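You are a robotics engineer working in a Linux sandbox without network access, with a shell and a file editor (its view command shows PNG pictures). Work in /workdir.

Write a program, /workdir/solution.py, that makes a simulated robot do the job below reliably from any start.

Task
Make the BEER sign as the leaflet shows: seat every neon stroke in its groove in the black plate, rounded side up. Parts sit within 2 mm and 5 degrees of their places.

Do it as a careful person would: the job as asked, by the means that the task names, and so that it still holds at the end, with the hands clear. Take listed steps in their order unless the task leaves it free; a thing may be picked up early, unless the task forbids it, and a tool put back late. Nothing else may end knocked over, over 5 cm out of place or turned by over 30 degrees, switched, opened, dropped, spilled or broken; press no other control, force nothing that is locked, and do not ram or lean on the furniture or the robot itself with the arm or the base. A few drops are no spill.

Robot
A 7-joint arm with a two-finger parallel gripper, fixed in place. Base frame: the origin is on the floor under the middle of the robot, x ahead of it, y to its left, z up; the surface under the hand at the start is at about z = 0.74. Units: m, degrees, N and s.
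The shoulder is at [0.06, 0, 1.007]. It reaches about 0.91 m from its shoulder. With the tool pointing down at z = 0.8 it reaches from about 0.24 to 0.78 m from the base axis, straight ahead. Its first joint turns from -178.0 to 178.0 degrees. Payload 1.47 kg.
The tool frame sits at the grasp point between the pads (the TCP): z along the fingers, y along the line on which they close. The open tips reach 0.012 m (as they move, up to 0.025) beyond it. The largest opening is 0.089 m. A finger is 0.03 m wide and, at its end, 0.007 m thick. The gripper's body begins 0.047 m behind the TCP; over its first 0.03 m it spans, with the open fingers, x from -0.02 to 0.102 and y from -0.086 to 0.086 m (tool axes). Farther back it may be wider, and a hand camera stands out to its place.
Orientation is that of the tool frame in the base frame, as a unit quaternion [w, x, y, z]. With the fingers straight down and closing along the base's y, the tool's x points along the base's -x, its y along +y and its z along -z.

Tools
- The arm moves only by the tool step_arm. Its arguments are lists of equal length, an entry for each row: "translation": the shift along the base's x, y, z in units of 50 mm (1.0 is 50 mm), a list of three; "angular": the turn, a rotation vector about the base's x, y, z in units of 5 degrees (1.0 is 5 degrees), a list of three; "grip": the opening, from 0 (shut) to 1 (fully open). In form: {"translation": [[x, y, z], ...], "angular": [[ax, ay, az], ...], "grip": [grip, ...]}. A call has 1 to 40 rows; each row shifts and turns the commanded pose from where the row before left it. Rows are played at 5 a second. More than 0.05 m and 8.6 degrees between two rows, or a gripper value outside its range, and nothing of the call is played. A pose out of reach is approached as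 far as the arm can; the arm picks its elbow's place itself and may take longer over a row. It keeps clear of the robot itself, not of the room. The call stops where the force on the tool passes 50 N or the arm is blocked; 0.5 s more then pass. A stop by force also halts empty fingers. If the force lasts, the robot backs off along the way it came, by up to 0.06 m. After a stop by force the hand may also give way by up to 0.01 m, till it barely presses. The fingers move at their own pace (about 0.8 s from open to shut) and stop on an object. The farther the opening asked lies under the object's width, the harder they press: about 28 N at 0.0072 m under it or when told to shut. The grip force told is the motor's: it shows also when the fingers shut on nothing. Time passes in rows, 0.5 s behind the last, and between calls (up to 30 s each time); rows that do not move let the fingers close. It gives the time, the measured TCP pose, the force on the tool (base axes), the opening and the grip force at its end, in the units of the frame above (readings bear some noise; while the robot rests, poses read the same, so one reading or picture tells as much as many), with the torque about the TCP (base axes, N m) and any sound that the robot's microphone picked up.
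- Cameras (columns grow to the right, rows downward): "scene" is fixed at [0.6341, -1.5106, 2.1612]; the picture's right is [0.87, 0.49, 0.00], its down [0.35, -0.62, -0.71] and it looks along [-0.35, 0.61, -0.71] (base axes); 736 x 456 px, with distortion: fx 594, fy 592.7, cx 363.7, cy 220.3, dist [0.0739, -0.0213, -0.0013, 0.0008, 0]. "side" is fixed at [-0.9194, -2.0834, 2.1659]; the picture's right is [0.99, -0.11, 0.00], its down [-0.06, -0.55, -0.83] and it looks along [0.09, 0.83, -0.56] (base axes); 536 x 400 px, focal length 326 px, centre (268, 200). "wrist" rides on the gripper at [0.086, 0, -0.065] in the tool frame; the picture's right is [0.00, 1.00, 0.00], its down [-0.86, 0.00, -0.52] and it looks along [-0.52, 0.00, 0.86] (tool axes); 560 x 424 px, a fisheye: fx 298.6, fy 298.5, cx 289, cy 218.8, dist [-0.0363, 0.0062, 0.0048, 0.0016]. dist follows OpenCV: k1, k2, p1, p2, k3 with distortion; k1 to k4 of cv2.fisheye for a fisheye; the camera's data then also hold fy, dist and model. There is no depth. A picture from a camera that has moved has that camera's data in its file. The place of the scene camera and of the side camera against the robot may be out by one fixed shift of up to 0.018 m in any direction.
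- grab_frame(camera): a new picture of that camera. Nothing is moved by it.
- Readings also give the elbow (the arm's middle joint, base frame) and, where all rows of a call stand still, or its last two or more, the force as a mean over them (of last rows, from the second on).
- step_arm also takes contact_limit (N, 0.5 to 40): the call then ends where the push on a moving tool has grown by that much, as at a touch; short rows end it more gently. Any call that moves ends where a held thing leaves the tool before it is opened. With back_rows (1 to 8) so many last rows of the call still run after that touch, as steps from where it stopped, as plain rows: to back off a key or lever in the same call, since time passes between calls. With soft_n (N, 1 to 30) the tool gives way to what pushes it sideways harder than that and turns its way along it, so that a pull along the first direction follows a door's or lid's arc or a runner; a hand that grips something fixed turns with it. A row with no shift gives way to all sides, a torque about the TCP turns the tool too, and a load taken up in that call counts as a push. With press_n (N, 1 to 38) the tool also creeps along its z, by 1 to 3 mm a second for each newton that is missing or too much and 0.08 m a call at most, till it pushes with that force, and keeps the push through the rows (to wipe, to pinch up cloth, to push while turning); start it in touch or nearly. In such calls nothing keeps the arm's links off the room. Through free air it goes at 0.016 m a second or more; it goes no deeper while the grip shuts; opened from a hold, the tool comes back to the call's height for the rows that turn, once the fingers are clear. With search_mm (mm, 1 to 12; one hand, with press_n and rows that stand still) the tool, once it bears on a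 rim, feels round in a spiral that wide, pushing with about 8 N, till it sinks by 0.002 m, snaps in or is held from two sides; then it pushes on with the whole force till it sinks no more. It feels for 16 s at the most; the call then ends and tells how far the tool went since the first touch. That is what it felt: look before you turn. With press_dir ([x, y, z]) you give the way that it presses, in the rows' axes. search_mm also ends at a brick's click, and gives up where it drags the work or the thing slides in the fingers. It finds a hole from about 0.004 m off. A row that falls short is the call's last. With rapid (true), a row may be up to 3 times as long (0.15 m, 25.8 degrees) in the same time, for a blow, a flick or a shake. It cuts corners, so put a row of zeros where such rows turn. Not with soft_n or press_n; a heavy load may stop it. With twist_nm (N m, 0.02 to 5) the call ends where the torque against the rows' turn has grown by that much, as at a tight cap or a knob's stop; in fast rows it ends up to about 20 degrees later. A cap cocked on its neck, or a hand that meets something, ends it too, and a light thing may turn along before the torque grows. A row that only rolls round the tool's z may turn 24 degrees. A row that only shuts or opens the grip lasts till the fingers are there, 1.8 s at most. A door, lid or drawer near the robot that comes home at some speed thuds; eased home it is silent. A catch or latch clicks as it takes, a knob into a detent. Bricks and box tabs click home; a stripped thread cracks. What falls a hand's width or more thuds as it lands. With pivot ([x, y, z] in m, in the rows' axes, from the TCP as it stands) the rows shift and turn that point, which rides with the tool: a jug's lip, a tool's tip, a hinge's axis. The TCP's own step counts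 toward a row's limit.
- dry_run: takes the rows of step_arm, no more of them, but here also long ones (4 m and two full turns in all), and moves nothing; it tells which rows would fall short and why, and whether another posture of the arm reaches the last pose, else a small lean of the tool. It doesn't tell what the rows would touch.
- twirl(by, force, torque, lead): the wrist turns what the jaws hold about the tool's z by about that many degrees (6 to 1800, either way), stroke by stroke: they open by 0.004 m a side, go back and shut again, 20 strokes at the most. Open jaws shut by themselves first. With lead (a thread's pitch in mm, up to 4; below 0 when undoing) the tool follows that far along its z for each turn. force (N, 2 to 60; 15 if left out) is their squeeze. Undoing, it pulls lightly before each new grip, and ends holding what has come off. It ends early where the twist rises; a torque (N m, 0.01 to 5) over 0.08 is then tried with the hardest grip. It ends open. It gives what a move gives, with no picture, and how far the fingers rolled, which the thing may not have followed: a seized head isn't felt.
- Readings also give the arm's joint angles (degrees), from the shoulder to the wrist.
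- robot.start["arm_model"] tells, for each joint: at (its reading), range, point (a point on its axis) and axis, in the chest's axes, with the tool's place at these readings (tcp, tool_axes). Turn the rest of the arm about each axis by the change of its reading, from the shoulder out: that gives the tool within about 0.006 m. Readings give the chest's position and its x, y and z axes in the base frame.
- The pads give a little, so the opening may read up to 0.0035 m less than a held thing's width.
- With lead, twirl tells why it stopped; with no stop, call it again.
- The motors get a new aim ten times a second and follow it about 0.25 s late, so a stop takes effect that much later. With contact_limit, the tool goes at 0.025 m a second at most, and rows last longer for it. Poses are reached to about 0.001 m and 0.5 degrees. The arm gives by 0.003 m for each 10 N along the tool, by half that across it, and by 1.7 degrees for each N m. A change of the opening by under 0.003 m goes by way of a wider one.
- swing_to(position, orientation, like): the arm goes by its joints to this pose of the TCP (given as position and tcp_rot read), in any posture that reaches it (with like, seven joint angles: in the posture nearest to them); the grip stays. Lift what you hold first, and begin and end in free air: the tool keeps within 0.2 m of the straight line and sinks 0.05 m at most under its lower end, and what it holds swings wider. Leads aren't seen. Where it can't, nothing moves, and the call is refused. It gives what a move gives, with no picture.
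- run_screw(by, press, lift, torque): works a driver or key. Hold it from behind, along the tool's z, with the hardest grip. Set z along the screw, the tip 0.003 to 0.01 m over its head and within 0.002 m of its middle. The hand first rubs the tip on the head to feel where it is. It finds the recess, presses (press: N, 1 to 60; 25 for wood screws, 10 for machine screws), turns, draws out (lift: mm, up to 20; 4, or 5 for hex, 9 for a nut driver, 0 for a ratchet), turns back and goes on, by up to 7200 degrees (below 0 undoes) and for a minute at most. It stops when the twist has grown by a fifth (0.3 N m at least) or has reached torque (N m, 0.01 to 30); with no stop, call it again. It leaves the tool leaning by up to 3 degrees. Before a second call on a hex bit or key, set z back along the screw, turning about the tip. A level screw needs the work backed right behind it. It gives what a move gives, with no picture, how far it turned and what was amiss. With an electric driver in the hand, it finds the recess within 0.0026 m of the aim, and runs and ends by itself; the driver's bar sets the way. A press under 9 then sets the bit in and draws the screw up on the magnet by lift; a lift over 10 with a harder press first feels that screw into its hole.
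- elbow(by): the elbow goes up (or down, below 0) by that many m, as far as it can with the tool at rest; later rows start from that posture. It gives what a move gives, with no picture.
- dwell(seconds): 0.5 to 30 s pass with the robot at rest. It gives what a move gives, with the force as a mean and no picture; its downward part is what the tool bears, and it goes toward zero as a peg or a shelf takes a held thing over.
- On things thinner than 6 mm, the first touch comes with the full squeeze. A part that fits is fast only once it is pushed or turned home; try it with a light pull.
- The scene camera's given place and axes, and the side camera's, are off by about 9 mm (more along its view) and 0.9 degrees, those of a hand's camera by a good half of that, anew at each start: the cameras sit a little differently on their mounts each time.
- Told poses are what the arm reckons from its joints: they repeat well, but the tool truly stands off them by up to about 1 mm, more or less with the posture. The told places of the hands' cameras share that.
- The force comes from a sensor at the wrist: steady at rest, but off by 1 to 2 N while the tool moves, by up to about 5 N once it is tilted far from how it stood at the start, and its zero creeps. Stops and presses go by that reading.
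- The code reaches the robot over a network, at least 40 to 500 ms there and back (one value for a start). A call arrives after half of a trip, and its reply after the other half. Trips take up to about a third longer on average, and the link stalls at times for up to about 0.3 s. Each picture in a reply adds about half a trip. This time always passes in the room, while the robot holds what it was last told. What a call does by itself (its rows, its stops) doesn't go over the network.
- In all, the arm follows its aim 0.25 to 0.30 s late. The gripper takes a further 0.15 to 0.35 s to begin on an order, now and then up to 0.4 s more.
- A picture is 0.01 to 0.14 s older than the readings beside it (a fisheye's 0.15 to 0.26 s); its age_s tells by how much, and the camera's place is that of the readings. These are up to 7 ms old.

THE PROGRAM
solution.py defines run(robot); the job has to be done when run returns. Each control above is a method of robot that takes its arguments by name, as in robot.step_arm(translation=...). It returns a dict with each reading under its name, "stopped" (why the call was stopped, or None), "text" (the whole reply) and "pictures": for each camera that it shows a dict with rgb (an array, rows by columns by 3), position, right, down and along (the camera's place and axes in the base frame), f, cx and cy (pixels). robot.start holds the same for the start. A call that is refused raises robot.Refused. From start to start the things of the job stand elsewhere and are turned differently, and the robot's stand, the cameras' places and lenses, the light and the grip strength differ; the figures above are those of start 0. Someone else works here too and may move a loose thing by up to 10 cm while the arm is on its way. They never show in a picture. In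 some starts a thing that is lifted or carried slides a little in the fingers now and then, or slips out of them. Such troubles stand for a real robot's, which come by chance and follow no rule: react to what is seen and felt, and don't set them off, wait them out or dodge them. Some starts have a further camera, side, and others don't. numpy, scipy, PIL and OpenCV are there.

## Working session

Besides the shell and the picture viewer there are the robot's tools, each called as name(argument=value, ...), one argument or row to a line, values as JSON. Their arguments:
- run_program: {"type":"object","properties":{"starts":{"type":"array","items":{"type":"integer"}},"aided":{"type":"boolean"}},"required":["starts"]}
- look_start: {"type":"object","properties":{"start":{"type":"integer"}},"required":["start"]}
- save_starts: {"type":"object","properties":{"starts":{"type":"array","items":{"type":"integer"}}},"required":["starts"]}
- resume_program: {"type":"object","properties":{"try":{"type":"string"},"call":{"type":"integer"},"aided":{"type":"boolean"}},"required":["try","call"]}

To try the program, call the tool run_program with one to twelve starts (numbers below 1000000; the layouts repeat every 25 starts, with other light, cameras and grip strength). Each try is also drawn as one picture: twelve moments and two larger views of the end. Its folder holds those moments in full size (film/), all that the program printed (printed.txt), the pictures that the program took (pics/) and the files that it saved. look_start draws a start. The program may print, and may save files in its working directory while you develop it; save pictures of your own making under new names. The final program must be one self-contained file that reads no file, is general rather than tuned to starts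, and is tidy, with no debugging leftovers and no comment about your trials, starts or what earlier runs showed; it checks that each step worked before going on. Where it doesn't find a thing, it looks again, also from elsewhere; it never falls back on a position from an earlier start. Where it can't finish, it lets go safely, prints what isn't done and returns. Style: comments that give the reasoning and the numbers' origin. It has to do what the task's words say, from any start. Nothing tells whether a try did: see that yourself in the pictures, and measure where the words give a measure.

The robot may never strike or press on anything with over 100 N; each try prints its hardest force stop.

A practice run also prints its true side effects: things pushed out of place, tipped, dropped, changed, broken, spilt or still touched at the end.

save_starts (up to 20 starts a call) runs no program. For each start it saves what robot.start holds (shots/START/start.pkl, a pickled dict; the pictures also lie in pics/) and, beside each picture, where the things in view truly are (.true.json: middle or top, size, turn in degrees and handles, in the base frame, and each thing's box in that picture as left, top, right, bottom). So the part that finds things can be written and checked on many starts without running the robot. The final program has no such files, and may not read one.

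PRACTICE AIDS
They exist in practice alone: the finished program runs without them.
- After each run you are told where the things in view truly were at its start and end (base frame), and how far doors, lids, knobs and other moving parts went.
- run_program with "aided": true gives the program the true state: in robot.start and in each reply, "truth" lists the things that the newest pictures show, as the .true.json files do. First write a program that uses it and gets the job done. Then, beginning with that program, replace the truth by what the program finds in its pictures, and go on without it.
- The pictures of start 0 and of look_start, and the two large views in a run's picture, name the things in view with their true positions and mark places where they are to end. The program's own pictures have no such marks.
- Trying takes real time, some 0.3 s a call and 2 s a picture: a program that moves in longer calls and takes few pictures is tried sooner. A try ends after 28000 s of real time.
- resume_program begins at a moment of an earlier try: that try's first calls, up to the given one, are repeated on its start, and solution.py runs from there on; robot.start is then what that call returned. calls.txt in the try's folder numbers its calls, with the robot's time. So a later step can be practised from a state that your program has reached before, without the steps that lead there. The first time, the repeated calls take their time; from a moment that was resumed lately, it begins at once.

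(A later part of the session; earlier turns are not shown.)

```bash
cd /workdir; cat src/e_plan.py
```

```text
# ---------------------------------------------------------------------------
# Planning: where to hold a stroke, and how to get there
# ---------------------------------------------------------------------------

TIP_HEIGHT = 6.3        # tips over a held stroke's foot: they must stay out of the 5 deep groove
CARRY_HEIGHT = 29.0     # a carried stroke's foot over the table; seated strokes reach to 23
FINGER_HALF, FINGER_THICKNESS = 15.0, 7.5

# Frames on the plate's edge, y outwards, where a lying stroke can be rolled off.
BRINKS = ([pose(rz=turn) @ pose(along, 160) for turn in (90, -90) for along in (0, 35, -35)]
          + [pose(rz=turn + more) @ pose(y=143) for turn in (180, 0) for more in (0, 22, -22)])


def span(low, high, step):
    return np.linspace(low, high, int(abs(high - low) / step) + 2)


@lru_cache
def hand_points(opening):
    """The hand above the fingers, in the tool frame: the links, the body with the camera, the wrist."""
    links = [box((-18, 0, 18), span(-half, half, 18), heights) for half, heights in (
        (opening / 2 + 22, (-18,)), (opening / 2 + 42, (-34,)), (opening / 4.4 + 66, (-52, -72, -95)))]
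    return np.vstack(links + [box(span(-40, 114, 20), span(-42, 42, 20), span(-47, -115, 25)),
                              box(span(-55, 55, 25), span(-55, 55, 25), span(-130, -320, 40))])


def finger_points(width, opening):
    """The outline of the room that the fingers' ends sweep between these two openings."""
    across = span(width / 2, opening / 2 + FINGER_THICKNESS, 4)
    return box(span(-FINGER_HALF, FINGER_HALF, 4), np.r_[across, -across], tip_depth(width) - np.array([0, 8, 16]))


class Grasp:
    """A way to hold a stroke. site lies on the ground, midway between the fingers, x along them.

    tips is the height of the fingers' lowest corner, play how much wider they are before they shut.
    """

    def __init__(self, site, width, cost, seats=False, pitch=0.0, roll=0.0, tips=2.0, play=9.0):
        self.width, self.opening, self.seats = width, width + play, seats
        # Rolled fingers tilt the stroke as they shut, so that costs more than pitched ones.
        self.cost = cost + (not seats) * (8 + abs(pitch) / 10 + abs(roll) / 4 + tips + (9 - play))
        self.pads = site @ pose(z=9)
        tips += abs(np.sin(np.radians([pitch, roll]))) @ [FINGER_HALF, self.opening / 2 + FINGER_THICKNESS]
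        # Pitched fingers hold with their lower corners, so those go to the site.
        self.tool = (site @ pose(np.clip(-pitch / 3.5, -8, 8), 0, tips, rx=roll) @ pose(ry=pitch)
                     @ FINGERS_DOWN @ pose(z=-tip_depth(width)))


def grasp_sites(shape):
    """(site, width, cost, whether upright fingers can seat the stroke so) for a kind of stroke.

    To be seated, a stroke must show a cut end to the camera, which sees up to 100 along the tool's x.
    """
    turns = (np.eye(4), HALF_TURN)
    if shape is BOW:
        # Across both legs; or, just to fetch it, by one leg or between a leg's end and the bend.
        sites = [(pose(x=-6), 2 * BOW_RADIUS + WIDTH, 0, True)]
        for side in (-1, 1):
            sites += [(pose(-12, BOW_RADIUS * side), WIDTH, 1, False),
                      (pose(rz=41.5 * side), 50.2, 2, False), (pose(1.25, 7 * side, rz=90), 40.5, 3, False)]
        return [(site @ turn, *rest) for site, *rest in sites for turn in turns]
    if shape is ARC:
        # Flat pads span the curve, which adds 0.8 to the width.
        return [(pose(y=-ARC_RADIUS, rz=np.degrees(-way * s / ARC_RADIUS)) @ pose(y=ARC_RADIUS - 0.4) @ turn,
                 WIDTH + 0.8, abs(s) / 15, s > 0)
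                for s in (8, 22, 36, -20) for way, turn in zip((1, -1), turns)]
    offsets = {UPRIGHT: (0, 14, -14, 27, -27), LEG: (0, -7, -14), BAR: (-3, -9, 1), LINE: (50, 65, 80, 25, 0, -30)}
    sites = [(turn @ pose(x=x), WIDTH, rank / 2, shape.length / 2 - x < 100)
             for rank, x in enumerate(offsets[shape]) for turn in turns]
    if shape.length < FULL_OPENING - 20:
        sites += [(turn @ pose(rz=90), shape.length, 1.5, False) for turn in turns]
    return sites


@lru_cache
def grasps(shape, lying):
    """All ways to hold a stroke, the best first. Leaning adds reach; high tips and little play need less room."""
    sites = grasp_sites(shape)
    if lying:
        sites = [(inv(LYING) @ site, max(width, HEIGHT), cost, width == WIDTH) for site, width, cost, _ in sites]
    ways = []
    for site, width, cost, seats in sites:
        ways += seats * [Grasp(site, width, cost, True, tips=2.0 if lying else TIP_HEIGHT)]
        ways += [Grasp(site, width, cost, False, pitch, roll) for pitch in range(-40, 41, 8)
                 for roll in ((0, 7, -7, 14, -14) if width < 10 else (0,))]
        ways += [Grasp(site, width, cost, tips=tips, play=4.0) for tips in ((2, 4) if lying else (2, 7, 10, 12.5))]
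    if shape is BOW:
        # No finger fits between the two bows of the B, so one is seated by a leg. The leg is shorter
        # than a finger is wide; pitched by 22, the inner finger passes over the bend.
        ways += [Grasp(pose(-11, BOW_RADIUS * side), WIDTH, 1, True, -22, tips=TIP_HEIGHT - 0.3) for side in (-1, 1)]
    return sorted(ways, key=lambda grasp: grasp.cost)


def slid(shape, pivot, by):
    """The change of pose of a stroke that slides so far between the pads, whose frame on it is pivot."""
    if shape is ARC:
        return pose(y=-ARC_RADIUS, rz=np.degrees(by / ARC_RADIUS)) @ pose(y=ARC_RADIUS)
    return pivot @ pose(x=by) @ inv(pivot)


def level(place, grasp):
    """A held stroke's pose without its tilt, taken out about its foot under the pads."""
    foot = grasp.pads[:3, 3] * [1, 1, 0]
    return pose(*moved(place, foot), rz=bearing(place[:3, 0])) @ pose(*-foot)


class Room:
    """What is known of the work place, in the base frame."""

    def __init__(self, plate):
        self.plate, self.table = plate, raised(plate, -PLATE_TOP)
        self.leaflet = self.table @ pose(y=160)     # until it is seen: as near as the mat lets it stand
        self.reels, self.loose = [], []
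        self.seated = {}                            # the stroke for each groove that is done
        self.tried = []                             # grasps that did not do for the present groove

    @property
    def strokes(self):
        return self.loose + list(self.seated.values())

    def follow_plate(self, plate):
        """The plate lies loose on its mat: take its new pose if a corner has clearly moved."""
        change = inv(self.plate) @ plate
        change = self.plate @ pose(*change[:2, 3], rz=bearing(change[:3, 0])) @ inv(self.plate)
        corners = moved(self.plate, box((-140, 140), (-70, 70), (0,)))
        if norm(moved(change, corners) - corners, axis=1).max() > 1.8:
            dbg('!! plate moved', six(inv(self.plate) @ plate))
            self.plate = change @ self.plate
            for stroke in self.seated.values():
                stroke.pose = change @ stroke.pose

    def on_plate(self, core):
        return plate_distance(moved(inv(self.plate), core)).min() < WIDTH / 2 + 2

    def headroom(self, points):
        """How far these points keep over the table, the mat and the plate."""
        local = moved(inv(self.table), points)
        ground = np.where(plate_distance(moved(inv(self.plate), points)) < 1, PLATE_TOP, 2 * (mat_distance(local) < 0))
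        return (local[:, 2] - ground).min()

    def is_bare(self, points, gap, margin):
        """Whether these points are over the bare table and keep a margin from other strokes."""
        local = moved(inv(self.table), points)
        return (mat_distance(local).min() > 8 and table_distance(local).max() < -25
                and plate_distance(moved(inv(self.plate), points)).min() > 8
                and gap(points) > margin and self.clearance(points) > 15)

    def clearance(self, points):
        """How far these points keep from the leaflet, the reels and the robot's own base."""
        x, y, z = moved(inv(self.leaflet), points).T
        face = (z * LEAFLET_RIDGE - y * LEAFLET_HEIGHT) / np.hypot(LEAFLET_RIDGE, LEAFLET_HEIGHT)
        gaps = [np.max([abs(x) - LEAFLET_HALF, face, z - LEAFLET_HEIGHT], axis=0),
                norm((points - SHOULDER)[:, :2], axis=1) - 85]
        gaps += [np.maximum(norm((points - reel)[:, :2], axis=1) - REEL_RADIUS, z - REEL_HEIGHT)
                 for reel in self.reels]
        return np.min(gaps)

    def allows(self, tool, opening=0.0, margin=6.0):
        if spare_reach(tool) < 6 or abs(twist(tool)) > 160:
            return False
        hand = moved(tool, hand_points(opening))
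        return self.clearance(hand) > margin and hand[:, 2].min() > self.table[2, 3] + CARRY_HEIGHT

    def others(self, stroke):
        """A function that tells how far points keep from all strokes but this one."""
        cores = [s.core for s in self.strokes if s is not stroke]
        tree = cKDTree(np.vstack(cores + [SHOULDER]))
        return lambda points: tree.query(points)[0].min() - WIDTH / 2

    def seat_for(self, groove, grasp, gap):
        """The seated pose to aim at with this grasp, or None if the hand has no room there."""
        turns = (np.eye(4), HALF_TURN) if groove.shape.straight else (np.eye(4),)
        fingers = finger_points(grasp.width, grasp.width + 5)
        seats = [self.plate @ groove.seat @ turn for turn in turns]
        seats = [seat for seat in seats if self.allows(seat @ grasp.tool, grasp.opening)
                 and gap(moved(seat @ grasp.tool, fingers)) > 1.0]
        return min(seats, key=lambda seat: abs(twist(seat @ grasp.tool)), default=None)

    def brink_for(self, shape, grasp, gap):
        """Where to lay a stroke that is to be stood up: its middle 3 inside the plate's edge; or None."""
        fingers = moved(LYING @ grasp.tool, finger_points(HEIGHT, HEIGHT + 5))
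        lying, standing = Stroke(shape, pose(y=-3) @ LYING).core, Stroke(shape, pose(0, 5, -10)).core
        places = [brink @ pose(y=-3) @ LYING for brink in self.plate @ np.array(BRINKS)
                  if self.allows(brink @ LYING @ grasp.tool, grasp.opening, 15)
                  and gap(moved(brink, np.r_[fingers - [0, 3, 1], fingers + [0, 5, -1]])) > 1.5
                  and gap(moved(brink, np.r_[lying, standing])) > WIDTH and self.headroom(moved(brink, standing)) > 3]
        return min(places, key=lambda place: abs(twist(place @ grasp.tool)), default=None)

    def beside(self, stroke, grasp, seat):
        """A pose on the plate's flat top right by the groove, on the side with more room."""
        shifts = [(6, 7), (6, -7)] if stroke.shape is BOW else [(0, 9), (0, -9)]
        gap, fingers = self.others(stroke), moved(grasp.tool, finger_points(grasp.width, grasp.width + 5))
        return max((seat @ pose(x, y, GROOVE_DEPTH) for x, y in shifts),
                   key=lambda p: min(gap(moved(p, fingers)), 10) + 3 * min(gap(Stroke(stroke.shape, p).core), 8))

    def best_grasp(self, stroke, groove, gap, to_seat=False):
        """(cost, grasp, seat) for a stroke, or None. seat is None if it must be taken anew on the way."""
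        best = None
        for grasp in grasps(stroke.shape, stroke.lying):
            if (best and grasp.cost > best[0]) or (to_seat and not grasp.seats):
                break
            tool = stroke.pose @ grasp.tool
            if not self.allows(tool, grasp.opening):
                continue
            fingers = moved(tool, finger_points(grasp.width, grasp.opening))
            room = gap(fingers)
            if room < 0.7 or self.headroom(fingers) < 0.3:
                continue
            seat = None
            if grasp.seats:
                seat = self.brink_for(stroke.shape, grasp, gap) if stroke.lying else self.seat_for(groove, grasp, gap)
            cost = (grasp.cost + 10 * (grasp.seats and seat is None) + (twist(tool) / 130) ** 2
                    + max(0.0, 4 - room) + 6 * self.tried.count(grasp))
            if not (to_seat and seat is None) and not (best and cost > best[0]):
                best = (cost, grasp, seat)
        return best

    def free_spot(self, stroke, held, opening, groove):
        """A bare place on the table to set a held stroke down, from where it can be taken on; or None."""
        spots = moved(self.table, box(span(-520, 520, 25), span(-160, 200, 25), (0,)))
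        spots = spots[np.argsort(norm(spots - stroke.middle, axis=1) + 1.5 * norm(spots - self.plate[:3, 3], axis=1))]
        gap = self.others(stroke)
        own = np.r_[stroke.shape.line[::8], moved(inv(held), finger_points(opening - 9, opening))[::5]]
        for margin in (22, 8):
            for spot in spots:
                for turn in (0, 30, -30, 60, -60, 90, -90, 135, -135, 180):
                    there = Stroke(stroke.shape, pose(*spot, rz=bearing(stroke.pose[:3, 0]) + turn) @ stroke.posture)
                    if (self.is_bare(moved(there.pose, own), gap, margin) and self.allows(there.pose @ inv(held), opening)
                            and self.best_grasp(there, groove, gap, True)):
                        return there.pose
        return None

    def way_out(self, stroke, groove):
        """The shortest shift that takes a hemmed-in stroke to where the fingers have room; or None."""
        gap, core = self.others(stroke), stroke.core
        least, lowest = min(gap(core), WIDTH / 2) - 1, min(self.headroom(core), WIDTH / 2) - 1
        ways = [heading(bearing(stroke.pose[:3, 0]) + turn) for turn in (0, 180, 90, -90, 30, -30, 150, -150, 60, -60, 120, -120)]
        for length in range(4, 61, 4):
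            ways = [way for way in ways if gap(core + length * way) > least and self.headroom(core + length * way) > lowest
                    and table_distance(moved(inv(self.table), stroke.middle + length * way)) < -10]
            for way in ways:
                if self.best_grasp(Stroke(stroke.shape, pose(*length * way) @ stroke.pose), groove, gap):
                    return (length + 3) * way
        return None

    def fingertips_on(self, point, way, near):
        """The tool with its shut tips on a point, turned little from the pose near; or None."""
        tools = [pose(*(point + tip_depth(0) * UP), rz=way + turn) @ FINGERS_DOWN for turn in (0, 180, 90, -90)]
        along, across = ([tool for tool in part if self.allows(tool)] for part in (tools[:2], tools[2:]))
        return min(along or across, key=lambda tool: abs(twist(tool) - twist(near)), default=None)

    def route(self, arm, goal, load=np.zeros((1, 3))):
        """The poses by way of which the hand, with these points of its load, gets to goal."""
        points = np.r_[hand_points(60.0), load]

        def room_on(stops):
            poses = [p for a, b in zip(stops, stops[1:]) for p in arm.path(b, 25, a)]
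            return min(self.clearance(moved(p, points)) for p in poses)

        enough = min(15.0, *(self.clearance(moved(end, points)) - 1 for end in (arm.aim, goal)))
        height = max(arm.aim[2, 3], goal[2, 3]) - self.table[2, 3]
        spots = moved(self.table, box(span(-450, 450, 60), span(-150, 150, 50), (height,)))
        spots = spots[np.argsort(norm(spots - arm.aim[:3, 3], axis=1) + norm(spots - goal[:3, 3], axis=1))]
        best = (room_on([arm.aim, goal]), [goal])
        for spot in spots:
            if best[0] >= enough:
                break
            # Go to a spot in the open without turning, turn there, and go on.
            stops = [pose(*(spot - end[:3, 3])) @ end for end in (arm.aim, goal)]
            stops = [stop @ pose(rz=np.clip(twist(stop), -155, 155) - twist(stop)) for stop in stops]
            if all(spare_reach(stop) > 6 for stop in stops):
                best = max(best, (room_on([arm.aim] + stops + [goal]), stops + [goal]), key=lambda r: r[0])
        return best[1]

    def viewpoint(self, point, distance, turn=0.0, slant=0.0):
        """A tool pose that shows a point clear of the fingers, at about this slant from straight down; or None."""
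        way = bearing(point - SHOULDER) + turn
        for more in (0, 10, -10, -20, 20, -30, 30, -40, 40):
            # The middle of the picture's free part lies 15 off the tool's z, towards the fingers.
            tool = pose(rz=way) @ pose(ry=min(slant - 15 - more, 25)) @ FINGERS_DOWN
            tool[:3, 3] = point - moved(tool, NOMINAL_CAMERA + distance * pose(ry=-15)[:3, 2])
            if self.allows(tool, margin=25):
                return tool
        return None
```

```bash
cd /workdir; cat src/c_view.py
```

```text
# ---------------------------------------------------------------------------
# Seeing: the wrist camera, and fitting known outlines to its pictures
# ---------------------------------------------------------------------------

class Camera:
    """The wrist camera, with the corrections to its told place and lens."""

    def __init__(self, arm):
        self.arm = arm
        self.mount = np.eye(4)      # the true camera in the frame of the told one
        self.lens = np.zeros(4)     # added to f, cx, cy and 100 k1
        self.turns, self.shifts = [], []

    def look(self):
        return self.view(self.arm.robot.grab_frame(camera="wrist")["pictures"]["wrist"])

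    def view(self, picture):
        """The picture with its place, in the frame of the arm's readings.

        The told camera has a digit more than the tool's reading, so both poses are taken from it,
        less the steady turn and shift (1 to 2 in the base frame) that lie between the two.
        """
        told = pose(*1000 * np.array(picture["position"]))
        told[:3, :3] = Rotation.from_matrix(np.c_[picture["right"], picture["down"], picture["along"]]).as_matrix()
        self.turns.append(told[:3, :3].T @ self.arm.tool[:3, :3])
        turn = Rotation.from_matrix(np.array(self.turns)).mean().as_rotvec(degrees=True)
        tool = told @ pose(0, 0, 0, *turn) @ pose(*-NOMINAL_CAMERA)
        self.shifts.append(self.arm.tool[:3, 3] - tool[:3, 3])
        shift = pose(*np.median(self.shifts, axis=0))
        return View(self, picture, shift @ told, shift @ tool)


def box(xs, ys, zs):
    return np.array([(x, y, z) for x in xs for y in ys for z in zs], float)


class View:
    """One picture of the wrist camera."""

    def __init__(self, camera, picture, told, tool):
        self.camera, self.picture = camera, picture
        self.told, self.tool, self.opening = told, tool, camera.arm.opening
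        self.rgb = cv2.GaussianBlur(np.asarray(picture["rgb"], np.float32), (0, 0), 0.6)
        self.clear = self.unobstructed()

    @property
    def eye(self):
        return self.told @ self.camera.mount

    def pixels(self, local, lens=None):
        """Points in the camera's frame as pixels, by OpenCV's fisheye model."""
        p = self.picture
        df, dx, dy, dk = self.camera.lens if lens is None else lens
        radius = np.hypot(local[..., 0], local[..., 1]) + 1e-9
        angle = np.arctan2(radius, local[..., 2])
        k, a2 = p["dist"], angle ** 2
        scale = angle * (1 + a2 * (k[0] + dk / 100 + a2 * (k[1] + a2 * (k[2] + a2 * k[3])))) / radius
        return np.stack([p["cx"] + dx + (p["f"] + df) * scale * local[..., 0],
                         p["cy"] + dy + (p["fy"] + df) * scale * local[..., 1]], -1)

    def project(self, points):
        return self.pixels(moved(inv(self.eye), points))

    def paint(self, mask, solids, value):
        """Fill the outline of each convex set of points."""
        for corners in np.rint(self.project(solids).clip(-3000, 3000)).astype(np.int32):
            cv2.fillConvexPoly(mask, cv2.convexHull(corners), value)

    def unobstructed(self):
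        """The pixels inside the lens's circle that the hand does not cover."""
        rows, columns = self.rgb.shape[:2]
        mask = np.zeros((rows, columns), np.uint8)
        cv2.circle(mask, (int(self.picture["cx"]), int(self.picture["cy"])), 298, 1, -1)
        cv2.rectangle(mask, (0, 0), (columns - 1, rows - 1), 0, 2)
        half, tip = self.opening / 2, tip_depth(self.opening)
        solids = [box((-38, 40), (-60, 60), (-62, -58))]
        for s in (-1, 1):
            # A finger: its tip, the thicker part from 19 above that, and the links.
            solids += [box((-16, 16), (s * (half - 0.5), s * (half + 9)), (tip, tip - 45)),
                       box((-16, 16), (s * half, s * (half + 14)), (tip - 18, tip - 45)),
                       np.r_[box((-18, 18), (s * half, s * (half + 22)), (tip - 39,)),
                             box((-18, 18), (s * 3, s * (half + 45)), (-60,))],
                       box((-12, 12), (s * 20, s * (half / 2 + 68)), (-32, -62))]
        self.paint(mask, moved(self.tool, np.array(solids)), 0)
        return mask

    def without(self, strokes):
        """The clear pixels, less those that these strokes cover."""
        mask = self.clear.copy()
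        for stroke in strokes:
            self.paint(mask, stroke.pieces(), 0)
        return cv2.erode(mask, np.ones((5, 5), np.uint8))


def sample(image, pixels, how=cv2.INTER_LINEAR):
    pixels = pixels.astype(np.float32)
    return cv2.remap(image, pixels[..., 0], pixels[..., 1], how)


def grid(frame, half_x, half_y, cell):
    """Points that cover a rectangle in the frame's x-y plane, rows along y."""
    x, y = np.meshgrid(np.arange(-half_x, half_x + 1e-6, cell), np.arange(-half_y, half_y + 1e-6, cell))
    return moved(frame, np.stack([x, y, 0 * x], -1))


def outline_edges(eye):
    """The plate's outline where no side wall shows: there the mat begins right behind it.

    Edges are (points, tangents, a direction across, sign of the signal's step that way).
    """
    use = RIM_IS_OUTLINE & (((eye - RIMS) * RIM_FACES).sum(1) < 0)
    return RIMS[use], np.cross(RIM_FACES[use], UP), RIM_FACES[use], np.ones(use.sum())


def plate_edges(eye):
    """The rims and the feet of the walls. Walls are darker than the top and the grooves' floors."""
    sight = eye - RIMS
    facing = (sight * RIM_FACES).sum(1)
    tangents = np.cross(RIM_FACES, UP)
    # A wall's width in pixels; the two edges of a thinner one than 1.5 run together,
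    # and so do the two rims of a groove that is seen at a flat angle.
    band = 300 * WALL_SEEN * facing / norm(sight, axis=1) / norm(np.cross(sight, tangents), axis=1)
    steep = (RIM_IS_OUTLINE | (abs(facing) < 1.2 * eye[2])) & (norm(sight[:, :2], axis=1) < 2.2 * eye[2])
    foot = steep & (band > 1.5) & ~RIM_IS_OUTLINE
    rim = foot | (steep & (band < 0.5))
    return (np.r_[RIMS[rim], RIMS[foot] - WALL_SEEN * UP], np.r_[tangents[rim], tangents[foot]],
            np.r_[RIM_FACES[rim], RIM_FACES[foot]], np.r_[-1.0 * foot[rim], np.ones(foot.sum())])


def stroke_edges(shape):
    """The edge model of a stroke: its two sides as seen from the eye, and its cut ends."""
    centre, along, left = shape.stations(2.0)
    rings = shape.skin(2.0)
    stations = np.arange(1, len(centre) - 1)

    def edges(eye):
        spot = np.c_[((eye - centre) * left).sum(1), np.full(len(centre), eye[2])][stations, None]
        to_rim, to_middle = PROFILE - spot, [0, HEIGHT / 2] - spot
        angle = np.arctan2(to_middle[..., 0] * to_rim[..., 1] - to_middle[..., 1] * to_rim[..., 0],
                           (to_middle * to_rim).sum(2))
        one, other = rings[stations, angle.argmin(1)], rings[stations, angle.argmax(1)]
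        falls = -np.ones(len(stations))
        parts = [(one, along[stations], one - other, falls), (other, along[stations], other - one, falls)]
        for end, outward in ((0, -along[0]), (-1, along[-1])):
            ring, onward = rings[end], np.roll(rings[end], -1, 0)
            points, tangents = (ring + onward) / 2, unit(onward - ring)
            sight = unit(eye - points)
            skin_shows = (sight * np.cross(tangents, along[end])).sum(1) > 0.1
            # A cut face is duller than the skin, but may be lighter or darker than what is behind it.
            use = (skin_shows | (sight @ outward > 0.25)) & (abs((sight * tangents).sum(1)) < 0.85)
            parts.append((points[use], tangents[use], np.tile(outward, (use.sum(), 1)), -1.0 * skin_shows[use]))
        parts = [np.concatenate(column) for column in zip(*parts)]
        if shape.straight:
            return parts
        rays = parts[0][:, None] + unit(eye - parts[0])[:, None] * np.arange(3, 40, 3)[:, None]
        free = ~shape.contains(rays).any(1)
        return [column[free] for column in parts]

    return edges


EDGES = {shape: stroke_edges(shape) for shape in SHAPES}
# The mix of red, green and blue in which things of each colour stand out.
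SIGNALS = {"white": np.ones(3) / 3, "green": np.array([-1.0, 1, 0]),
           "blue": np.array([-1.0, 0, 1]), "orange": np.array([1.0, 0, -1])}


class Matches:
    """For each edge point of a model, the steepest step in the picture within reach pixels of it."""

    def __init__(self, view, place, model, signal, mask, reach, least=4.0):
        local = inv(view.eye) @ place
        points, tangents, across, sign = model(inv(local)[:3, 3])
        at = view.pixels(moved(local, points))
        seen = sample(mask, at[None], cv2.INTER_NEAREST)[0] > 0 if len(at) else np.zeros(0, bool)
        self.view, self.points, self.sign, at = view, points[seen], sign[seen], at[seen]
        along = unit(view.pixels(moved(local, self.points + 0.1 * tangents[seen])) - at)
        self.normal = np.c_[-along[:, 1], along[:, 0]]
        side = view.pixels(moved(local, self.points + 0.1 * across[seen])) - at
        self.normal *= np.where((side * self.normal).sum(1) < 0, -1, 1)[:, None]
        self.found, self.weight = at, np.zeros(len(at))
        if not len(at):
            return
        offsets = np.arange(-reach - 1, reach + 1.01, 0.5)
        line = at[:, None] + self.normal[:, None] * offsets[:, None]
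        rgb = np.mean([sample(view.rgb, line + k * along[:, None], cv2.INTER_CUBIC)
                       for k in (-1.5, -0.5, 0.5, 1.5)], axis=0)
        # In percent of the brightness there, so that shadows matter little.
        profile = 100 * (rgb @ SIGNALS[signal]) / (rgb.mean((1, 2))[:, None] + 25)
        slope, offsets = profile[:, 2:] - profile[:, :-2], offsets[1:-1]
        slope = np.where(sign[seen, None] == 0, abs(slope), slope * sign[seen, None])
        slope *= sample(mask, line[:, 1:-1], cv2.INTER_NEAREST)
        best = slope.argmax(1)
        inside = best.clip(1, len(offsets) - 2)
        before, peak, after = (slope[np.arange(len(at)), inside + k] for k in (-1, 0, 1))
        shift = offsets[inside] + 0.25 * (before - after) / np.minimum(before - 2 * peak + after, -1e-6)
        good = (best == inside) & (peak > least)
        self.found = at + self.normal * np.where(good, shift, 0)[:, None]
        self.weight = np.where(good, np.minimum(peak / (2.5 * least), 1), 0)

    def misses(self, local, lens=None):
        return ((self.view.pixels(moved(local, self.points), lens) - self.found) * self.normal).sum(1)

    def agree(self, place, within=1.0):
        return (self.weight > 0) & (abs(self.misses(inv(self.view.eye) @ place)) < within)


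def adjust(misses, x, spread, scale):
    """A robust Gauss-Newton step on x, which is expected within spread of zero."""
    base = misses(x)
    slopes = np.stack([(misses(x + d) - base) / 1e-3 for d in 1e-3 * np.eye(len(x))], 1)
    prior, step = np.asarray(spread, float) ** -2, np.zeros(len(x))
    for _ in range(5):
        weight = 1 / (1 + ((base + slopes @ step) / scale) ** 2)
        step = -np.linalg.solve(slopes.T @ (slopes * weight[:, None]) + np.diag(prior),
                                slopes.T @ (weight * base) + prior * x)
    return x + step


class Fit:
    """The pose near guess at which a model's edges lie on those of one or more pictures.

    spread tells how far it may be shifted along and turned about the axes of pivot, a frame
    on the model. support is the share of the edge points in view that the pictures bear out;
    merit also counts how plainly and how closely they do.
    """

    def __init__(self, views, masks, guess, model, signal, spread, reaches, least=4.0, pivot=np.eye(4)):
        # A seventh unknown takes up that blur and shading make a thing look fatter or thinner.
        x, spread = np.zeros(7), np.r_[spread, 0.5]

        def place(v):
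            return guess @ pivot @ pose(*v[:6]) @ inv(pivot)

        def misses(m, v):
            return m.misses(inv(m.view.eye) @ place(v)) + v[6] * m.sign

        for reach in reaches:
            found = [Matches(view, place(x), model, signal, mask, reach, least)
                     for view, mask in zip(views, masks)]
            x = adjust(lambda v: np.concatenate([m.weight * misses(m, v) for m in found]),
                       x, spread, 0.3 * reach)
        self.pose, self.change = place(x), x
        self.points = np.concatenate([m.points for m in found])
        weight = np.concatenate([m.weight for m in found])
        miss = np.concatenate([misses(m, x) for m in found])
        self.agree = (weight > 0) & (abs(miss) < 1.2)
        self.support = self.agree.sum() / max(len(miss), 15)
        self.merit = (weight / (1 + (miss / 0.5) ** 2)).sum() / max(len(miss), 15)


def green_pixels(view):
    r, g, b = np.moveaxis(cv2.blur(view.rgb, (3, 3)) + 8, 2, 0)
    return ((g > 1.2 * r) & (g > 0.95 * b)).astype(np.float32)


def spot_plate(view, top):
    """A rough pose of the plate, as the hole that it makes in the green of the mat, or None."""
    cell = 5.0
    points = grid(pose(400, 100, top), 700, 900, cell)
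    at = view.project(points)
    green = sample(green_pixels(view) * view.clear, at)
    best = (0.0, None)
    for turn in range(0, 180, 3):
        distance = plate_distance(grid(pose(rz=-turn), 200, 200, cell))
        pattern = ((distance > 0) & (distance < 20)) - 2.0 * (distance < -8)
        score = cv2.filter2D(green, -1, pattern / (pattern > 0).sum(), borderType=cv2.BORDER_CONSTANT)
        if score.max() > best[0]:
            best = (score.max(), pose(*points.reshape(-1, 3)[score.argmax()], rz=turn))
    return best[1] if best[0] > 0.2 else None


def camera_over(point, height, way, lean):
    """The tool pose that puts the camera over a point; at a lean of 31 it looks straight down."""
    tool = pose(rz=way) @ pose(ry=-lean) @ FINGERS_DOWN
    tool[:3, 3] = point + height * UP - tool[:3, :3] @ NOMINAL_CAMERA
    return tool


def calibrate(camera, views, plate):
    """Fit the camera's mount and lens and the plate's pose to pictures from several sides."""
    # The mount is told to within some 5 mm and half a degree; the plate lies level.
    spread = np.r_[6, 6, 6, 1, 1, 1, 20, 20, 4, 0.1, 0.1, 5, 1, 1, 1, 0.2]

    def refine(x, plate, model, signal, reaches):
        for reach in reaches:
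            camera.mount, camera.lens = pose(*x[:6]), x[12:]
            found = [Matches(v, plate @ pose(*x[6:12]), model, signal, v.without([]), reach) for v in views]
            x = adjust(lambda v: np.concatenate([
                m.weight * m.misses(inv(m.view.told @ pose(*v[:6])) @ plate @ pose(*v[6:12]), v[12:])
                for m in found]), x, spread, 0.3 * reach)
        camera.mount, camera.lens = pose(*x[:6]), x[12:]
        return np.concatenate([m.agree(plate @ pose(*x[6:12])) for m in found]).mean(), x, plate

    _, x, _ = refine(np.zeros(16), plate, outline_edges, "green", (30, 20, 10, 5, 3))
    plate, x[6:12] = plate @ pose(*x[6:12]), 0
    # The outline is the same after half a turn; the letters are not.
    _, x, plate = max((refine(x, p, plate_edges, "white", (3,)) for p in (plate, plate @ HALF_TURN)),
                      key=lambda result: result[0])
    support, x, plate = refine(x, plate, plate_edges, "white", (2.5, 2, 1.5))
    return plate @ pose(*x[6:12]), support
```

```bash
cd /workdir; cat src/d_find.py src/dev.py; cat x_drop.py mkx.py rp.py; ls runs/019_start11 | head -50; ls runs/019_start12 | head
```

```text
# ---------------------------------------------------------------------------
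# Finding the leaflet and the loose strokes
# ---------------------------------------------------------------------------

# The leaflet stands like a tent: half its width, how far back its ridge and its rear foot
# are, and its height.
LEAFLET_HALF, LEAFLET_RIDGE, LEAFLET_DEPTH, LEAFLET_HEIGHT = 212.0, 150.0, 180.0, 268.0
REEL_RADIUS, REEL_HEIGHT = 78.0, 40.0


def disc(diameter):
    return cv2.getStructuringElement(cv2.MORPH_ELLIPSE, (diameter, diameter))


def grown(mask, diameter):
    return cv2.dilate(mask.astype(np.uint8), disc(diameter)) > 0


def spot_leaflet(view, table):
    """How plainly a bright edge 420 long shows behind the plate, and the pose of its middle."""
    best = (0.0, None)
    for turn in np.arange(-20, 20.1, 0.5):
        points = grid(table @ pose(0, 270, 4, rz=turn), 400, 130, 2.0)
        at = view.project(points)
        bright = cv2.blur(100 * np.log(sample(view.rgb, at).mean(2) + 25), (3, 3))
        seen = cv2.erode(sample(view.clear, at, cv2.INTER_NEAREST), disc(9))
        step = np.clip(np.roll(bright, -2, 0) - np.roll(bright, 2, 0), -10, 40) * seen
        step[:3] = step[-3:] = 0
        score = cv2.blur(step, (211, 1), borderType=cv2.BORDER_CONSTANT)
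        if score.max() > best[0]:
            best = (score.max(), pose(*points.reshape(-1, 3)[score.argmax()] - 4 * UP,
                                      rz=bearing(table[:3, 0]) + turn))
    return best


def table_distance(points):
    """How far points (plate axes) lie beyond the sides or the front edge of the 1200 wide table."""
    return np.maximum(abs(points[..., 0]) - 600, -203 - points[..., 1])


def mat_distance(points):
    return np.maximum(abs(points[..., 0]) - 171, abs(points[..., 1]) - 154)


class TopView:
    """Pictures joined into one map of the table, sharp at the height of the strokes' round tops."""

    HALF = np.array([630, 340])

    def __init__(self, views, room):
        self.table, self.frame = room.table, room.table @ pose(0, 110, 12)
        self.points = grid(self.frame, *self.HALF, 1.0)
        self.local = moved(inv(room.table), self.points)
        self.off_plate = plate_distance(moved(inv(room.plate), self.points))
        self.bare = (np.minimum(mat_distance(self.local), self.off_plate) > 10) & (table_distance(self.local) < -12)
        # On the plate a stroke's top is some 8 higher, whether it is seated, stands or lies.
        self.points[..., 2] += np.clip(8 - self.off_plate / 2, 0, 8)
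        cover, rgb = np.full(self.bare.shape, 1e-9), np.zeros(self.points.shape)
        for view in views:
            at, eye = view.project(self.points), view.eye[:3, 3]
            seen = sample(view.clear, at, cv2.INTER_NEAREST)
            cv2.fillConvexPoly(seen, self.hidden_by(room.leaflet, eye), 0)
            # Steep sights count most, as they show little of the flanks; seams are faded.
            steep = (eye[2] - self.frame[2, 3]) / norm(self.points - eye, axis=2)
            fade = np.clip(cv2.distanceTransform(seen, cv2.DIST_L2, 3) - 2, 0, 30) / 30
            weight = fade * np.maximum(steep ** 6 - 0.02, 0)
            # Exposure and colour cast change from picture to picture; the table's grey does not.
            colours = sample(view.rgb, at)
            gain = 150 / np.median(np.r_[colours[self.bare & (weight > 0)], [[150] * 3]], axis=0)
            cover += weight
            rgb += gain * weight[..., None] * colours
        self.rgb = cv2.GaussianBlur((rgb / cover[..., None]).astype(np.float32), (0, 0), 0.8)
        # A stroke may jut out over the front edge.
        self.valid = ~grown((cover < 1e-4) | (table_distance(self.local + [0, 25, 0]) > 0), 5)
        self.reels = self.find_reels()
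        for reel in self.reels:
            self.valid &= norm(self.points - reel, axis=2) > REEL_RADIUS + 15
        self.rises = self.contrasts()
        # Each patch is cut at half of its own height, which gives its true ends.
        self.masks = {colour: (rise > 10) & (rise > 0.5 * cv2.dilate(rise, disc(21)))
                      for colour, rise in self.rises.items()}

    def hidden_by(self, leaflet, eye):
        """The outline of what the leaflet hides from this eye."""
        eye = moved(inv(self.frame), eye)
        share, sides = min(1.0, 0.9 * eye[2] / LEAFLET_HEIGHT), (-LEAFLET_HALF - 3, LEAFLET_HALF + 3)
        corners = moved(inv(self.frame) @ leaflet, np.r_[
            box(sides, (-2, LEAFLET_DEPTH), (0,)),
            box(sides, (share * LEAFLET_RIDGE, LEAFLET_DEPTH), (share * LEAFLET_HEIGHT,))])
        shade = eye[:2] + (corners[:, :2] - eye[:2]) * eye[2] / (eye[2] - corners[:, 2:])
        return cv2.convexHull((shade + self.HALF).astype(np.int32))

    def find_reels(self):
        """The middles of the reels of spare strip at the back, found by their dark hubs, 45 across."""
        bright = 100 * np.log(self.rgb.max(2) + 25)
        dark = cv2.morphologyEx(bright, cv2.MORPH_BLACKHAT, np.ones((71, 71), np.uint8)) > 35
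        dark &= self.valid & (self.local[..., 1] > 240) & (table_distance(self.local) < 0)
        hubs = cv2.connectedComponentsWithStats(cv2.erode(dark.astype(np.uint8), disc(27), borderValue=0))[3][1:]
        # A hub stands higher than the map's plane, so it shows some 20 too far back.
        return [moved(self.frame, [*(hub - self.HALF - [0, 20]), 0]) for hub in hubs]

    def contrasts(self):
        """For each colour, how far each cell stands out in it. Strokes reach 20 to 40."""
        r, g, b = np.moveaxis(100 * np.log(self.rgb + 25), 2, 0)
        bright, grey = (r + g + b) / 3, self.valid & (abs(r - b) < 22) & (abs(g - r) < 15)
        table = np.median(bright[self.bare & grey])
        for shadow in (25, 3):      # the table's own brightness, without what is darker by so much
            lit = np.float32(grey & self.bare & (bright > table - shadow))
            table = (cv2.blur(bright * lit, (81, 81)) + 0.01 * table) / (cv2.blur(lit, (81, 81)) + 0.01)
        # The ground is what is left when things under 27 wide are taken away.
        ground = cv2.morphologyEx(np.where(grown(~grey, 11), table, bright), cv2.MORPH_OPEN, disc(27))
        rises = {"white": (bright - np.maximum(ground, table - 12 * (self.off_plate > 0))) * grey}
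        r, g, b = np.moveaxis(self.rgb, 2, 0)
        for colour, signal in (("blue", np.minimum(b - r, 5 * (b - g))), ("orange", r - b)):
            rises[colour] = cv2.morphologyEx(signal.clip(0) / 3.5, cv2.MORPH_TOPHAT, disc(27)) * self.valid
        return rises

    def covered(self, strokes):
        """The cells over these strokes."""
        mask = np.zeros(self.valid.shape, np.uint8)
        for stroke in strokes:
            for piece in moved(inv(self.frame), stroke.pieces())[..., :2] + self.HALF:
                cv2.fillConvexPoly(mask, cv2.convexHull(np.rint(piece).astype(np.int32)), 1)
        return mask > 0

    def shows(self, stroke):
        """Whether a stroke is where it is thought to be, or lies under another there."""
        return grown(sum(self.masks.values()), 5)[self.covered([stroke])].mean() > 0.8

    def new_strokes(self, shapes, known):
        """Strokes of these shapes, stood on the table, for what the known ones leave unexplained; best first."""
        taken, found = grown(self.covered(known), 3), []
        for colour in {shape.colour for shape in shapes}:
            kinds = [shape for shape in SHAPES if shape in shapes and shape.colour == colour]
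            fresh = cv2.morphologyEx((self.masks[colour] & ~taken).astype(np.uint8), cv2.MORPH_OPEN, disc(3))
            # A patch's middle counts a little more, which centres a stroke in a wide one.
            gain = 1 + 0.02 * cv2.distanceTransform(fresh, cv2.DIST_L2, 3)
            # Patches up to 14 apart may be one stroke that lies across another.
            _, labels, stats, _ = cv2.connectedComponentsWithStats(cv2.dilate(fresh, disc(15)))
            for label, (x, y, width, height, _) in enumerate(stats[1:], 1):
                window = np.s_[max(y - 12, 0):y + height + 12, max(x - 12, 0):x + width + 12]
                corner = self.frame @ pose(*([window[1].start, window[0].start] - self.HALF), -12)
                own = (labels[window] == label) & (fresh[window] > 0)
                while (own := own & ~taken[window]).sum() > 100:
                    worth = np.where(own, gain[window], np.where(taken[window], 0.25, -1))
                    _, share, stroke = max((lay_over(worth, shape) for shape in kinds), key=lambda f: f[0])
                    if share < 0.45:
                        break
                    stroke.pose = corner @ stroke.pose
                    cells = self.covered([stroke])
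                    found.append((share * min(np.median(self.rises[colour][cells]), 99), stroke))
                    taken |= grown(cells, 7)
        dbg('found', [(s.shape.name, round(float(q))) for q, s in found if q < 22 or len(found) < 6])
        return [stroke for _, stroke in sorted(found, key=lambda f: -f[0])]


def lay_over(worth, shape):
    """The stroke that covers the greatest sum of a map's cells, as (that sum, their mean, the stroke)."""
    centre, _, left = shape.stations(3.0)
    outline = np.r_[centre + 2.3 * left, (centre - 2.3 * left)[::-1]] - shape.middle     # less its dim edges
    best = (-np.inf, None)
    for turn in np.arange(0, 180 if shape.straight else 360, min(4.0, 300 / shape.length)):
        corners = moved(pose(rz=turn), outline)[:, :2]
        half = np.ceil(abs(corners).max(0)).astype(int)
        pattern = np.zeros(2 * half[::-1] + 1, np.float32)
        cv2.fillPoly(pattern, [np.rint(16 * (corners + half)).astype(np.int32)], 1.0, shift=4)
        # Beyond the map each cell counts -1.
        mean = cv2.filter2D(np.float32(worth + 1), -1, pattern / pattern.sum(), borderType=cv2.BORDER_CONSTANT) - 1
        _, peak, _, at = cv2.minMaxLoc(mean)
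        if peak > best[0]:
            best = (peak, Stroke(shape, pose(*at, rz=turn) @ pose(*-shape.middle)))
    return best[0] * shape.length, *best


def end_support(shape, fit):
    """The share of borne-out points at the worse of the cut ends in view; 0 if none is in view."""
    index = shape.tree.query(fit.points[:, :2])[1]
    ends = [fit.agree[index == end] for end in (0, len(shape.line) - 1)]
    return min((end.mean() for end in ends if len(end) >= 5), default=0.0)


def fit_plate(view, guesses, strokes):
    """The best fit of the plate: where it was, else level and up to 8 from one of these poses.

    A true fit has a support of 0.6 to 1, a false one of 0.1 to 0.4.
    """
    def fit_from(guess, spread):
        return Fit([view], [mask], guess, plate_edges, "white", spread, (5, 3, 2))

    mask = view.without(strokes)
    best = fit_from(guesses[0], (1, 1, 0.3, 0.05, 0.05, 0.1))      # by this much the arm's readings err
    if best.support > 0.7:
        return best
    other = max((fit_from(guess @ pose(*shift), (2, 2, 0.3, 0.1, 0.1, 0.7))
                 for guess in guesses for shift in box((0, 4, -4), (0, 4, -4), (0,))), key=lambda fit: fit.support)
    return other if other.support > best.support + 0.15 else best


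def squared(shape, place):
    """A straight stroke's pose, rolled about its middle to stand or, from 25 degrees on, to lie."""
    if not shape.straight:
        return place
    along, top = place[:3, 0], place[:3, 2]
    side = unit(np.cross(UP, along))
    frame = pose(*moved(place, HEIGHT / 2 * UP))
    frame[:3, :3] = np.c_[along, side, np.cross(along, side)]
    if top @ frame[:3, 2] > np.cos(np.radians(25)):
        return frame @ pose(z=-HEIGHT / 2)
    return frame @ pose(z=-WIDTH / 2, rz=180 * (top @ side > 0)) @ LYING


def shading(views, stroke):
    """How far a lying stroke's flank near the foot differs from the rest: by 1.5 %, or 4 if that is the round side."""
    heights, lengths = np.arange(2, 11.6, 0.5), np.linspace(-0.4, 0.4, 20) * stroke.shape.length
    points = moved(stroke.pose, box(lengths, (WIDTH / 2,), heights)).reshape(len(lengths), -1, 3)
    flat, misses = heights >= 4.5, []
    for view in views:
        bright = 100 * np.log(sample(view.rgb, view.project(points)).mean((0, 2)) + 25)
        misses.append(bright - np.polyval(np.polyfit(heights[flat], bright[flat], 1), heights))
    return np.abs(misses)[:, heights < 4].mean()


def fit_stroke(views, stroke, room):
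    """The stroke near this one, however it has come to rest, from pictures of several sides; or None."""
    shape, gap, fits = stroke.shape, room.others(stroke), []
    ground = pose(*stroke.middle[:2], room.table[2, 3], rz=bearing(stroke.pose[:3, 0]))
    postures = [pose(*-shape.middle)] + shape.straight * [LYING, HALF_TURN @ LYING]
    masks = [view.clear for view in views]
    for posture in postures:
        def fit_from(shift, free):
            fit = Fit(views, masks, ground @ pose(*shift) @ posture, EDGES[shape], shape.colour,
                      (5, 5, 5 * free, 10 * free, 10 * free, 8), (10, 7, 4, 3, 2), 2.0, inv(posture))
            return fit, Stroke(shape, fit.pose).core

        for shift in box((0,), (0, 8, -8), (0, 2, PLATE_TOP)):      # flat on the table, the mat or the plate
            fit, core = fit_from(shift, 0.001)
            if abs(room.headroom(core) - WIDTH / 2) < 0.5 and gap(core) > 0:
                fit.merit += 0.05                                   # as it needs three unknowns fewer
                fits.append(fit)
        for shift in box((0,), (0,), range(0, 25, 6)):              # tilted, if something can hold it so
            fit, core = fit_from(shift, 1.0)
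            if room.headroom(core) > -3 and gap(core) > 0 and (gap(core) < 8 or room.on_plate(core)):
                fits.append(fit)
    best = max(fits, key=lambda fit: fit.merit, default=None)
    dbg('inspect', shape.name, sorted({(round(f.merit, 2).item(), round(np.degrees(np.arcsin((inv(ground) @ f.pose)[1, 2])) / 10) * 10) for f in fits})[::-1][:6])
    if best is None or best.support < 0.45:
        return None
    found = {fit: Stroke(shape, squared(shape, fit.pose)) for fit in fits if fit.merit > best.merit - 0.2}
    if found[best].lying:       # its outline is nearly the same on either side
        best = max((fit for fit in found if found[fit].lying),
                   key=lambda fit: fit.merit - 0.07 * shading(views, found[fit]))
    note('fit3', (shape.name, best.pose))
    found = found[best]
    found.inspected = True
    found.support = Fit(views, masks, found.pose, EDGES[shape], shape.colour, [0.1] * 6, (2,), 2.0).support
    dbg('  at', found.middle, 'lying' * int(found.lying), 'axis', found.pose[:3, 0], best.support, found.support, truth(found))
    return found


# ---- development recorder ----
import pickle as _pk, traceback as _tb
_run = run
class _Rec:
    def __init__(s, r):
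        s.r = r; s.Refused = r.Refused; s.start = r.start; s.log = [('start', {}, s.slim(r.start))]
    def slim(s, x):
        x = dict(x); x['pictures'] = {c: {**p, 'rgb': cv2.imencode('.png', p['rgb'])[1]} for c, p in x.get('pictures', {}).items() if c == 'wrist'}
        return x
    def __getattr__(s, n):
        def f(**k):
            try: x = getattr(s.r, n)(**k)
            except s.Refused as e:
                s.log.append((n, k, str(e))); print('REFUSED', n, e); raise
            s.log.append((n, k, s.slim(x)))
            extra = [l for l in x['text'].split('\n') if l.split(':')[0] not in ('t','position','tcp_rot','ft_force','mean force','wrist_torque','grip_width','grasp_force','joint angles','elbow',"joints allow a turn about the tool's z of",'chest position','chest axes','taken') and 'changed by as much as was asked' not in l]
            if extra: print('   [%d]' % (len(s.log) - 1), ' | '.join(extra))
            return x
        return f
def run(robot):
    global _R
    _R = r = _Rec(robot)
    np.set_printoptions(precision=2, suppress=True, linewidth=200)
    try: _run(r)
    except Exception: print('[9999] !! CRASH', _tb.format_exc().replace('\n', '\n[9999] !! '))
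    finally:
        _pk.dump(r.log, open('rec.pkl', 'wb')); _pk.dump(_N, open('notes.pkl', 'wb')); print('\n' * 2500)
def dbg(*a):
    print('[%d]' % (len(_R.log) - 1), *[round(float(x), 2) if isinstance(x, (float, np.floating)) else x for x in a])
def six(T): return np.r_[T[:3, 3], rotvec(T)]
_N = []
def note(k, v): _N.append((len(_R.log) - 1, k, _pk.loads(_pk.dumps(v))))
def keep(job):
    r = job.room; f = lambda s: (s.shape.name, s.pose, s.support)
    note('state', (r.plate, r.table, r.leaflet, r.reels, [f(s) for s in r.loose], {g.name: f(s) for g, s in r.seated.items()},
                   job.camera.mount, job.camera.lens, job.camera.turns[:20], job.camera.shifts[:20]))
def restore(job, st):
    def f(x):
        s = Stroke([h for h in SHAPES if h.name == x[0]][0], x[1]); s.support = x[2]; s.inspected = x[2] < 1; return s
    r = job.room = Room(st[0]); r.table, r.leaflet, r.reels = st[1:4]; r.loose = [f(x) for x in st[4]]
    r.seated = {g: f(st[5][g.name]) for g in GROOVES if g.name in st[5]}
    c = job.camera; c.mount, c.lens, c.turns, c.shifts = st[6:]; job.surveys = 1
    note('cal', (r.plate, c.mount, c.lens, None))
def truth(stroke):
    for l in _R.log[::-1]:
        if l[0] == 'grab_frame':
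            t = [t for t in l[2].get('truth', []) if stroke.shape.name in t['name']]
            t = min(t, key=lambda t: norm(1000 * np.array(t['centre']) - stroke.middle), default=None)
            return t and ('true', t['centre'], t['yaw'], t['tilt'])
import random as _rnd
_carry = Job.carry; _g = _rnd.Random(); _seen = set(); SETBACKS = 60
def _dropping(self, stroke, place):
    arm, shape = self.arm, stroke.shape
    key = len(self.room.seated)
    if key in _seen or stroke.lying or plate_distance(moved(inv(self.room.plate), place[:3, 3])) > 0: return _carry(self, stroke, place)
    _seen.add(key); _g.seed(key + int(1e4 * abs(self.camera.mount[0, 3])))
    height = self.room.table[2, 3] + CARRY_HEIGHT + shape.length / 40
    arm.move(raised(arm.aim, max(height - Stroke(shape, arm.tool @ self.held).bottom, 5)), step=10)
    stops = [arm.aim] + self.room.route(arm, raised(place, height - Stroke(shape, place).bottom) @ inv(self.held), moved(self.held, shape.line[::10]))
    poses = [p for a, b in zip(stops, stops[1:]) for p in arm.path(b, 20, a)]
    n = max(1, int(len(poses) * _g.uniform(0.2, 1.0) ** 0.7))
    arm.play(poses[:n]); arm.move(arm.aim @ pose(rx=_g.uniform(-25, 25) * (shape is not BOW), ry=_g.uniform(-4, 4)), rest=1)
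    dbg('!! DROP', shape.name, moved(inv(self.room.table), arm.tool[:3, 3]).round())
    arm.holding = False; arm.set_grip(arm.opening + 22); arm.move(arm.aim, rest=2)
    raise Setback('dropped')
Job.carry = _dropping
"""mkx.py RUN CALL [tail]: a build that goes on from a moment of an earlier try"""
import sys,pickle,subprocess,base64
st=[n for n in pickle.load(open(f'runs/{sys.argv[1]}/notes.pkl','rb')) if n[1]=='state' and n[0]<=int(sys.argv[2])][-1]
print('state at call',st[0])
open('/tmp/x.py','w').write(f'''
import base64 as _b64
Job.find_plate = lambda self: restore(self, _pk.loads(_b64.b64decode({base64.b64encode(pickle.dumps(st[2]))!r})))
'''+(open(sys.argv[3]).read() if len(sys.argv)>3 else ''))
subprocess.run(['./mk.sh','/tmp/x.py'])
"""offline replay helpers"""
import pickle,cv2,numpy as np,sys,importlib.util
np.set_printoptions(precision=2,suppress=True,linewidth=200)
def load(path='solution.py'):
    sp=importlib.util.spec_from_file_location('sol',path); m=importlib.util.module_from_spec(sp); sys.modules['sol']=m; sp.loader.exec_module(m); return m
def fat(x):
    x=dict(x); x['pictures']={c:{**p,'rgb':cv2.imdecode(p['rgb'],1)} for c,p in x.get('pictures',{}).items()}; return x
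class End(BaseException): pass
class Replay:
    class Refused(Exception): pass
    def __init__(s,d,stop=None):
        s.all=pickle.load(open(f'runs/{d}/rec.pkl','rb')); s.start=fat(s.all[0][2]); s.log=s.all[:1]; s.stop=stop or len(s.all)
    def __getattr__(s,n):
        def f(**k):
            i=len(s.log)
            if i>=min(s.stop,len(s.all)): raise End()
            if s.all[i][0]!=n: print('diverged at',i,n,s.all[i][0]); raise End()
            s.log.append(s.all[i])
            if isinstance(s.all[i][2],str): raise s.Refused(s.all[i][2])
            return fat(s.all[i][2])
        return f
class Rec:
    """calibrated access to the pictures of a run"""
    def __init__(s,S,d,ncal=7):
        import os
        s.S=S; s.r=Replay(d); S._R=s.r; s.arm=S.Arm(s.r); s.cam=S.Camera(s.arm); s.ids=[i for i,l in enumerate(s.r.all) if l[0]=='grab_frame']
        s.notes=pickle.load(open(f'runs/{d}/notes.pkl','rb')) if os.path.exists(f'runs/{d}/notes.pkl') else [(0,'cal',pickle.load(open(f'runs/{d}/cal.pkl','rb')))]
        s.plate,s.cam.mount,s.cam.lens,old=[n[2] for n in s.notes if n[1]=='cal'][-1]
        vs=[s.view(i) for i in s.ids[:9]]
        s.fix=S.pose(*np.median(s.cam.shifts,0)) if old is not None else np.eye(4); s.plate=s.fix@s.plate
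    def drawn(s,i,zoom=1,crop=None):
        S=s.S; v=s.view(i); im=cv2.resize(np.asarray(v.picture['rgb']),None,fx=zoom,fy=zoom,interpolation=cv2.INTER_CUBIC)
        for j,k,x in s.notes:
            if (j==i and k in('fit','plate')) or (k=='fit3' and 0<=j-i<=5):
                m,T=(S.plate_edges,x) if k=='plate' else (S.EDGES[[h for h in S.SHAPES if h.name==x[0]][0]],x[1])
                q=v.project(S.moved(T,m((S.inv(T)@v.eye)[:3,3])[0]))
                for a,b in ((q+.5)*zoom-.5).round().astype(int): cv2.circle(im,(a,b),int(zoom>2),(255,0,0) if k!='plate' else (0,255,0),-1)
        if crop: im=im[int(crop[1]*zoom):int(crop[3]*zoom),int(crop[0]*zoom):int(crop[2]*zoom)].copy()
        cv2.putText(im,str(i),(5,15),0,.5,(255,255,0)); return im
    def view(s,i):
        j=i
        while s.r.all[j][0] in('grab_frame','dry_run') or isinstance(s.r.all[j][2],str): j-=1
        s.arm.read(s.r.all[j][2]); s.r.log=s.r.all[:i]; return s.cam.look()
def save(ims,cols,name='v/a.png'):
    h=max(i.shape[0] for i in ims); w=max(i.shape[1] for i in ims)
    ims=[np.pad(np.dstack([i]*3) if i.ndim==2 else i,((0,h-i.shape[0]),(0,w-i.shape[1]),(0,0))) for i in ims]
    ims=ims+[ims[0]*0]*(-len(ims)%cols)
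    cv2.imwrite(name,np.vstack([np.hstack(ims[i:i+cols]) for i in range(0,len(ims),cols)])[:,:,::-1].clip(0,255).astype(np.uint8))
calls.txt
film
film.png
notes.pkl
pics
printed.txt
rec.pkl
solution.py
top1060.png
top112.png
top1150.png
top1216.png
top1279.png
top1335.png
top1394.png
top1426.png
top1456.png
top1492.png
top1528.png
top1560.png
top1596.png
top1632.png
top1668.png
top1698.png
top1728.png
top1766.png
top1806.png
top1850.png
top1930.png
top1995.png
top202.png
top2060.png
top2129.png
top2163.png
top2189.png
top2230.png
top2254.png
top2278.png
top2302.png
top2326.png
top2350.png
top2374.png
top2398.png
top2436.png
top2471.png
top2513.png
top2596.png
top2620.png
top2668.png
top272.png
calls.txt
film
film.png
notes.pkl
pics
printed.txt
rec.pkl
solution.py
top2475.png
top44.png
```

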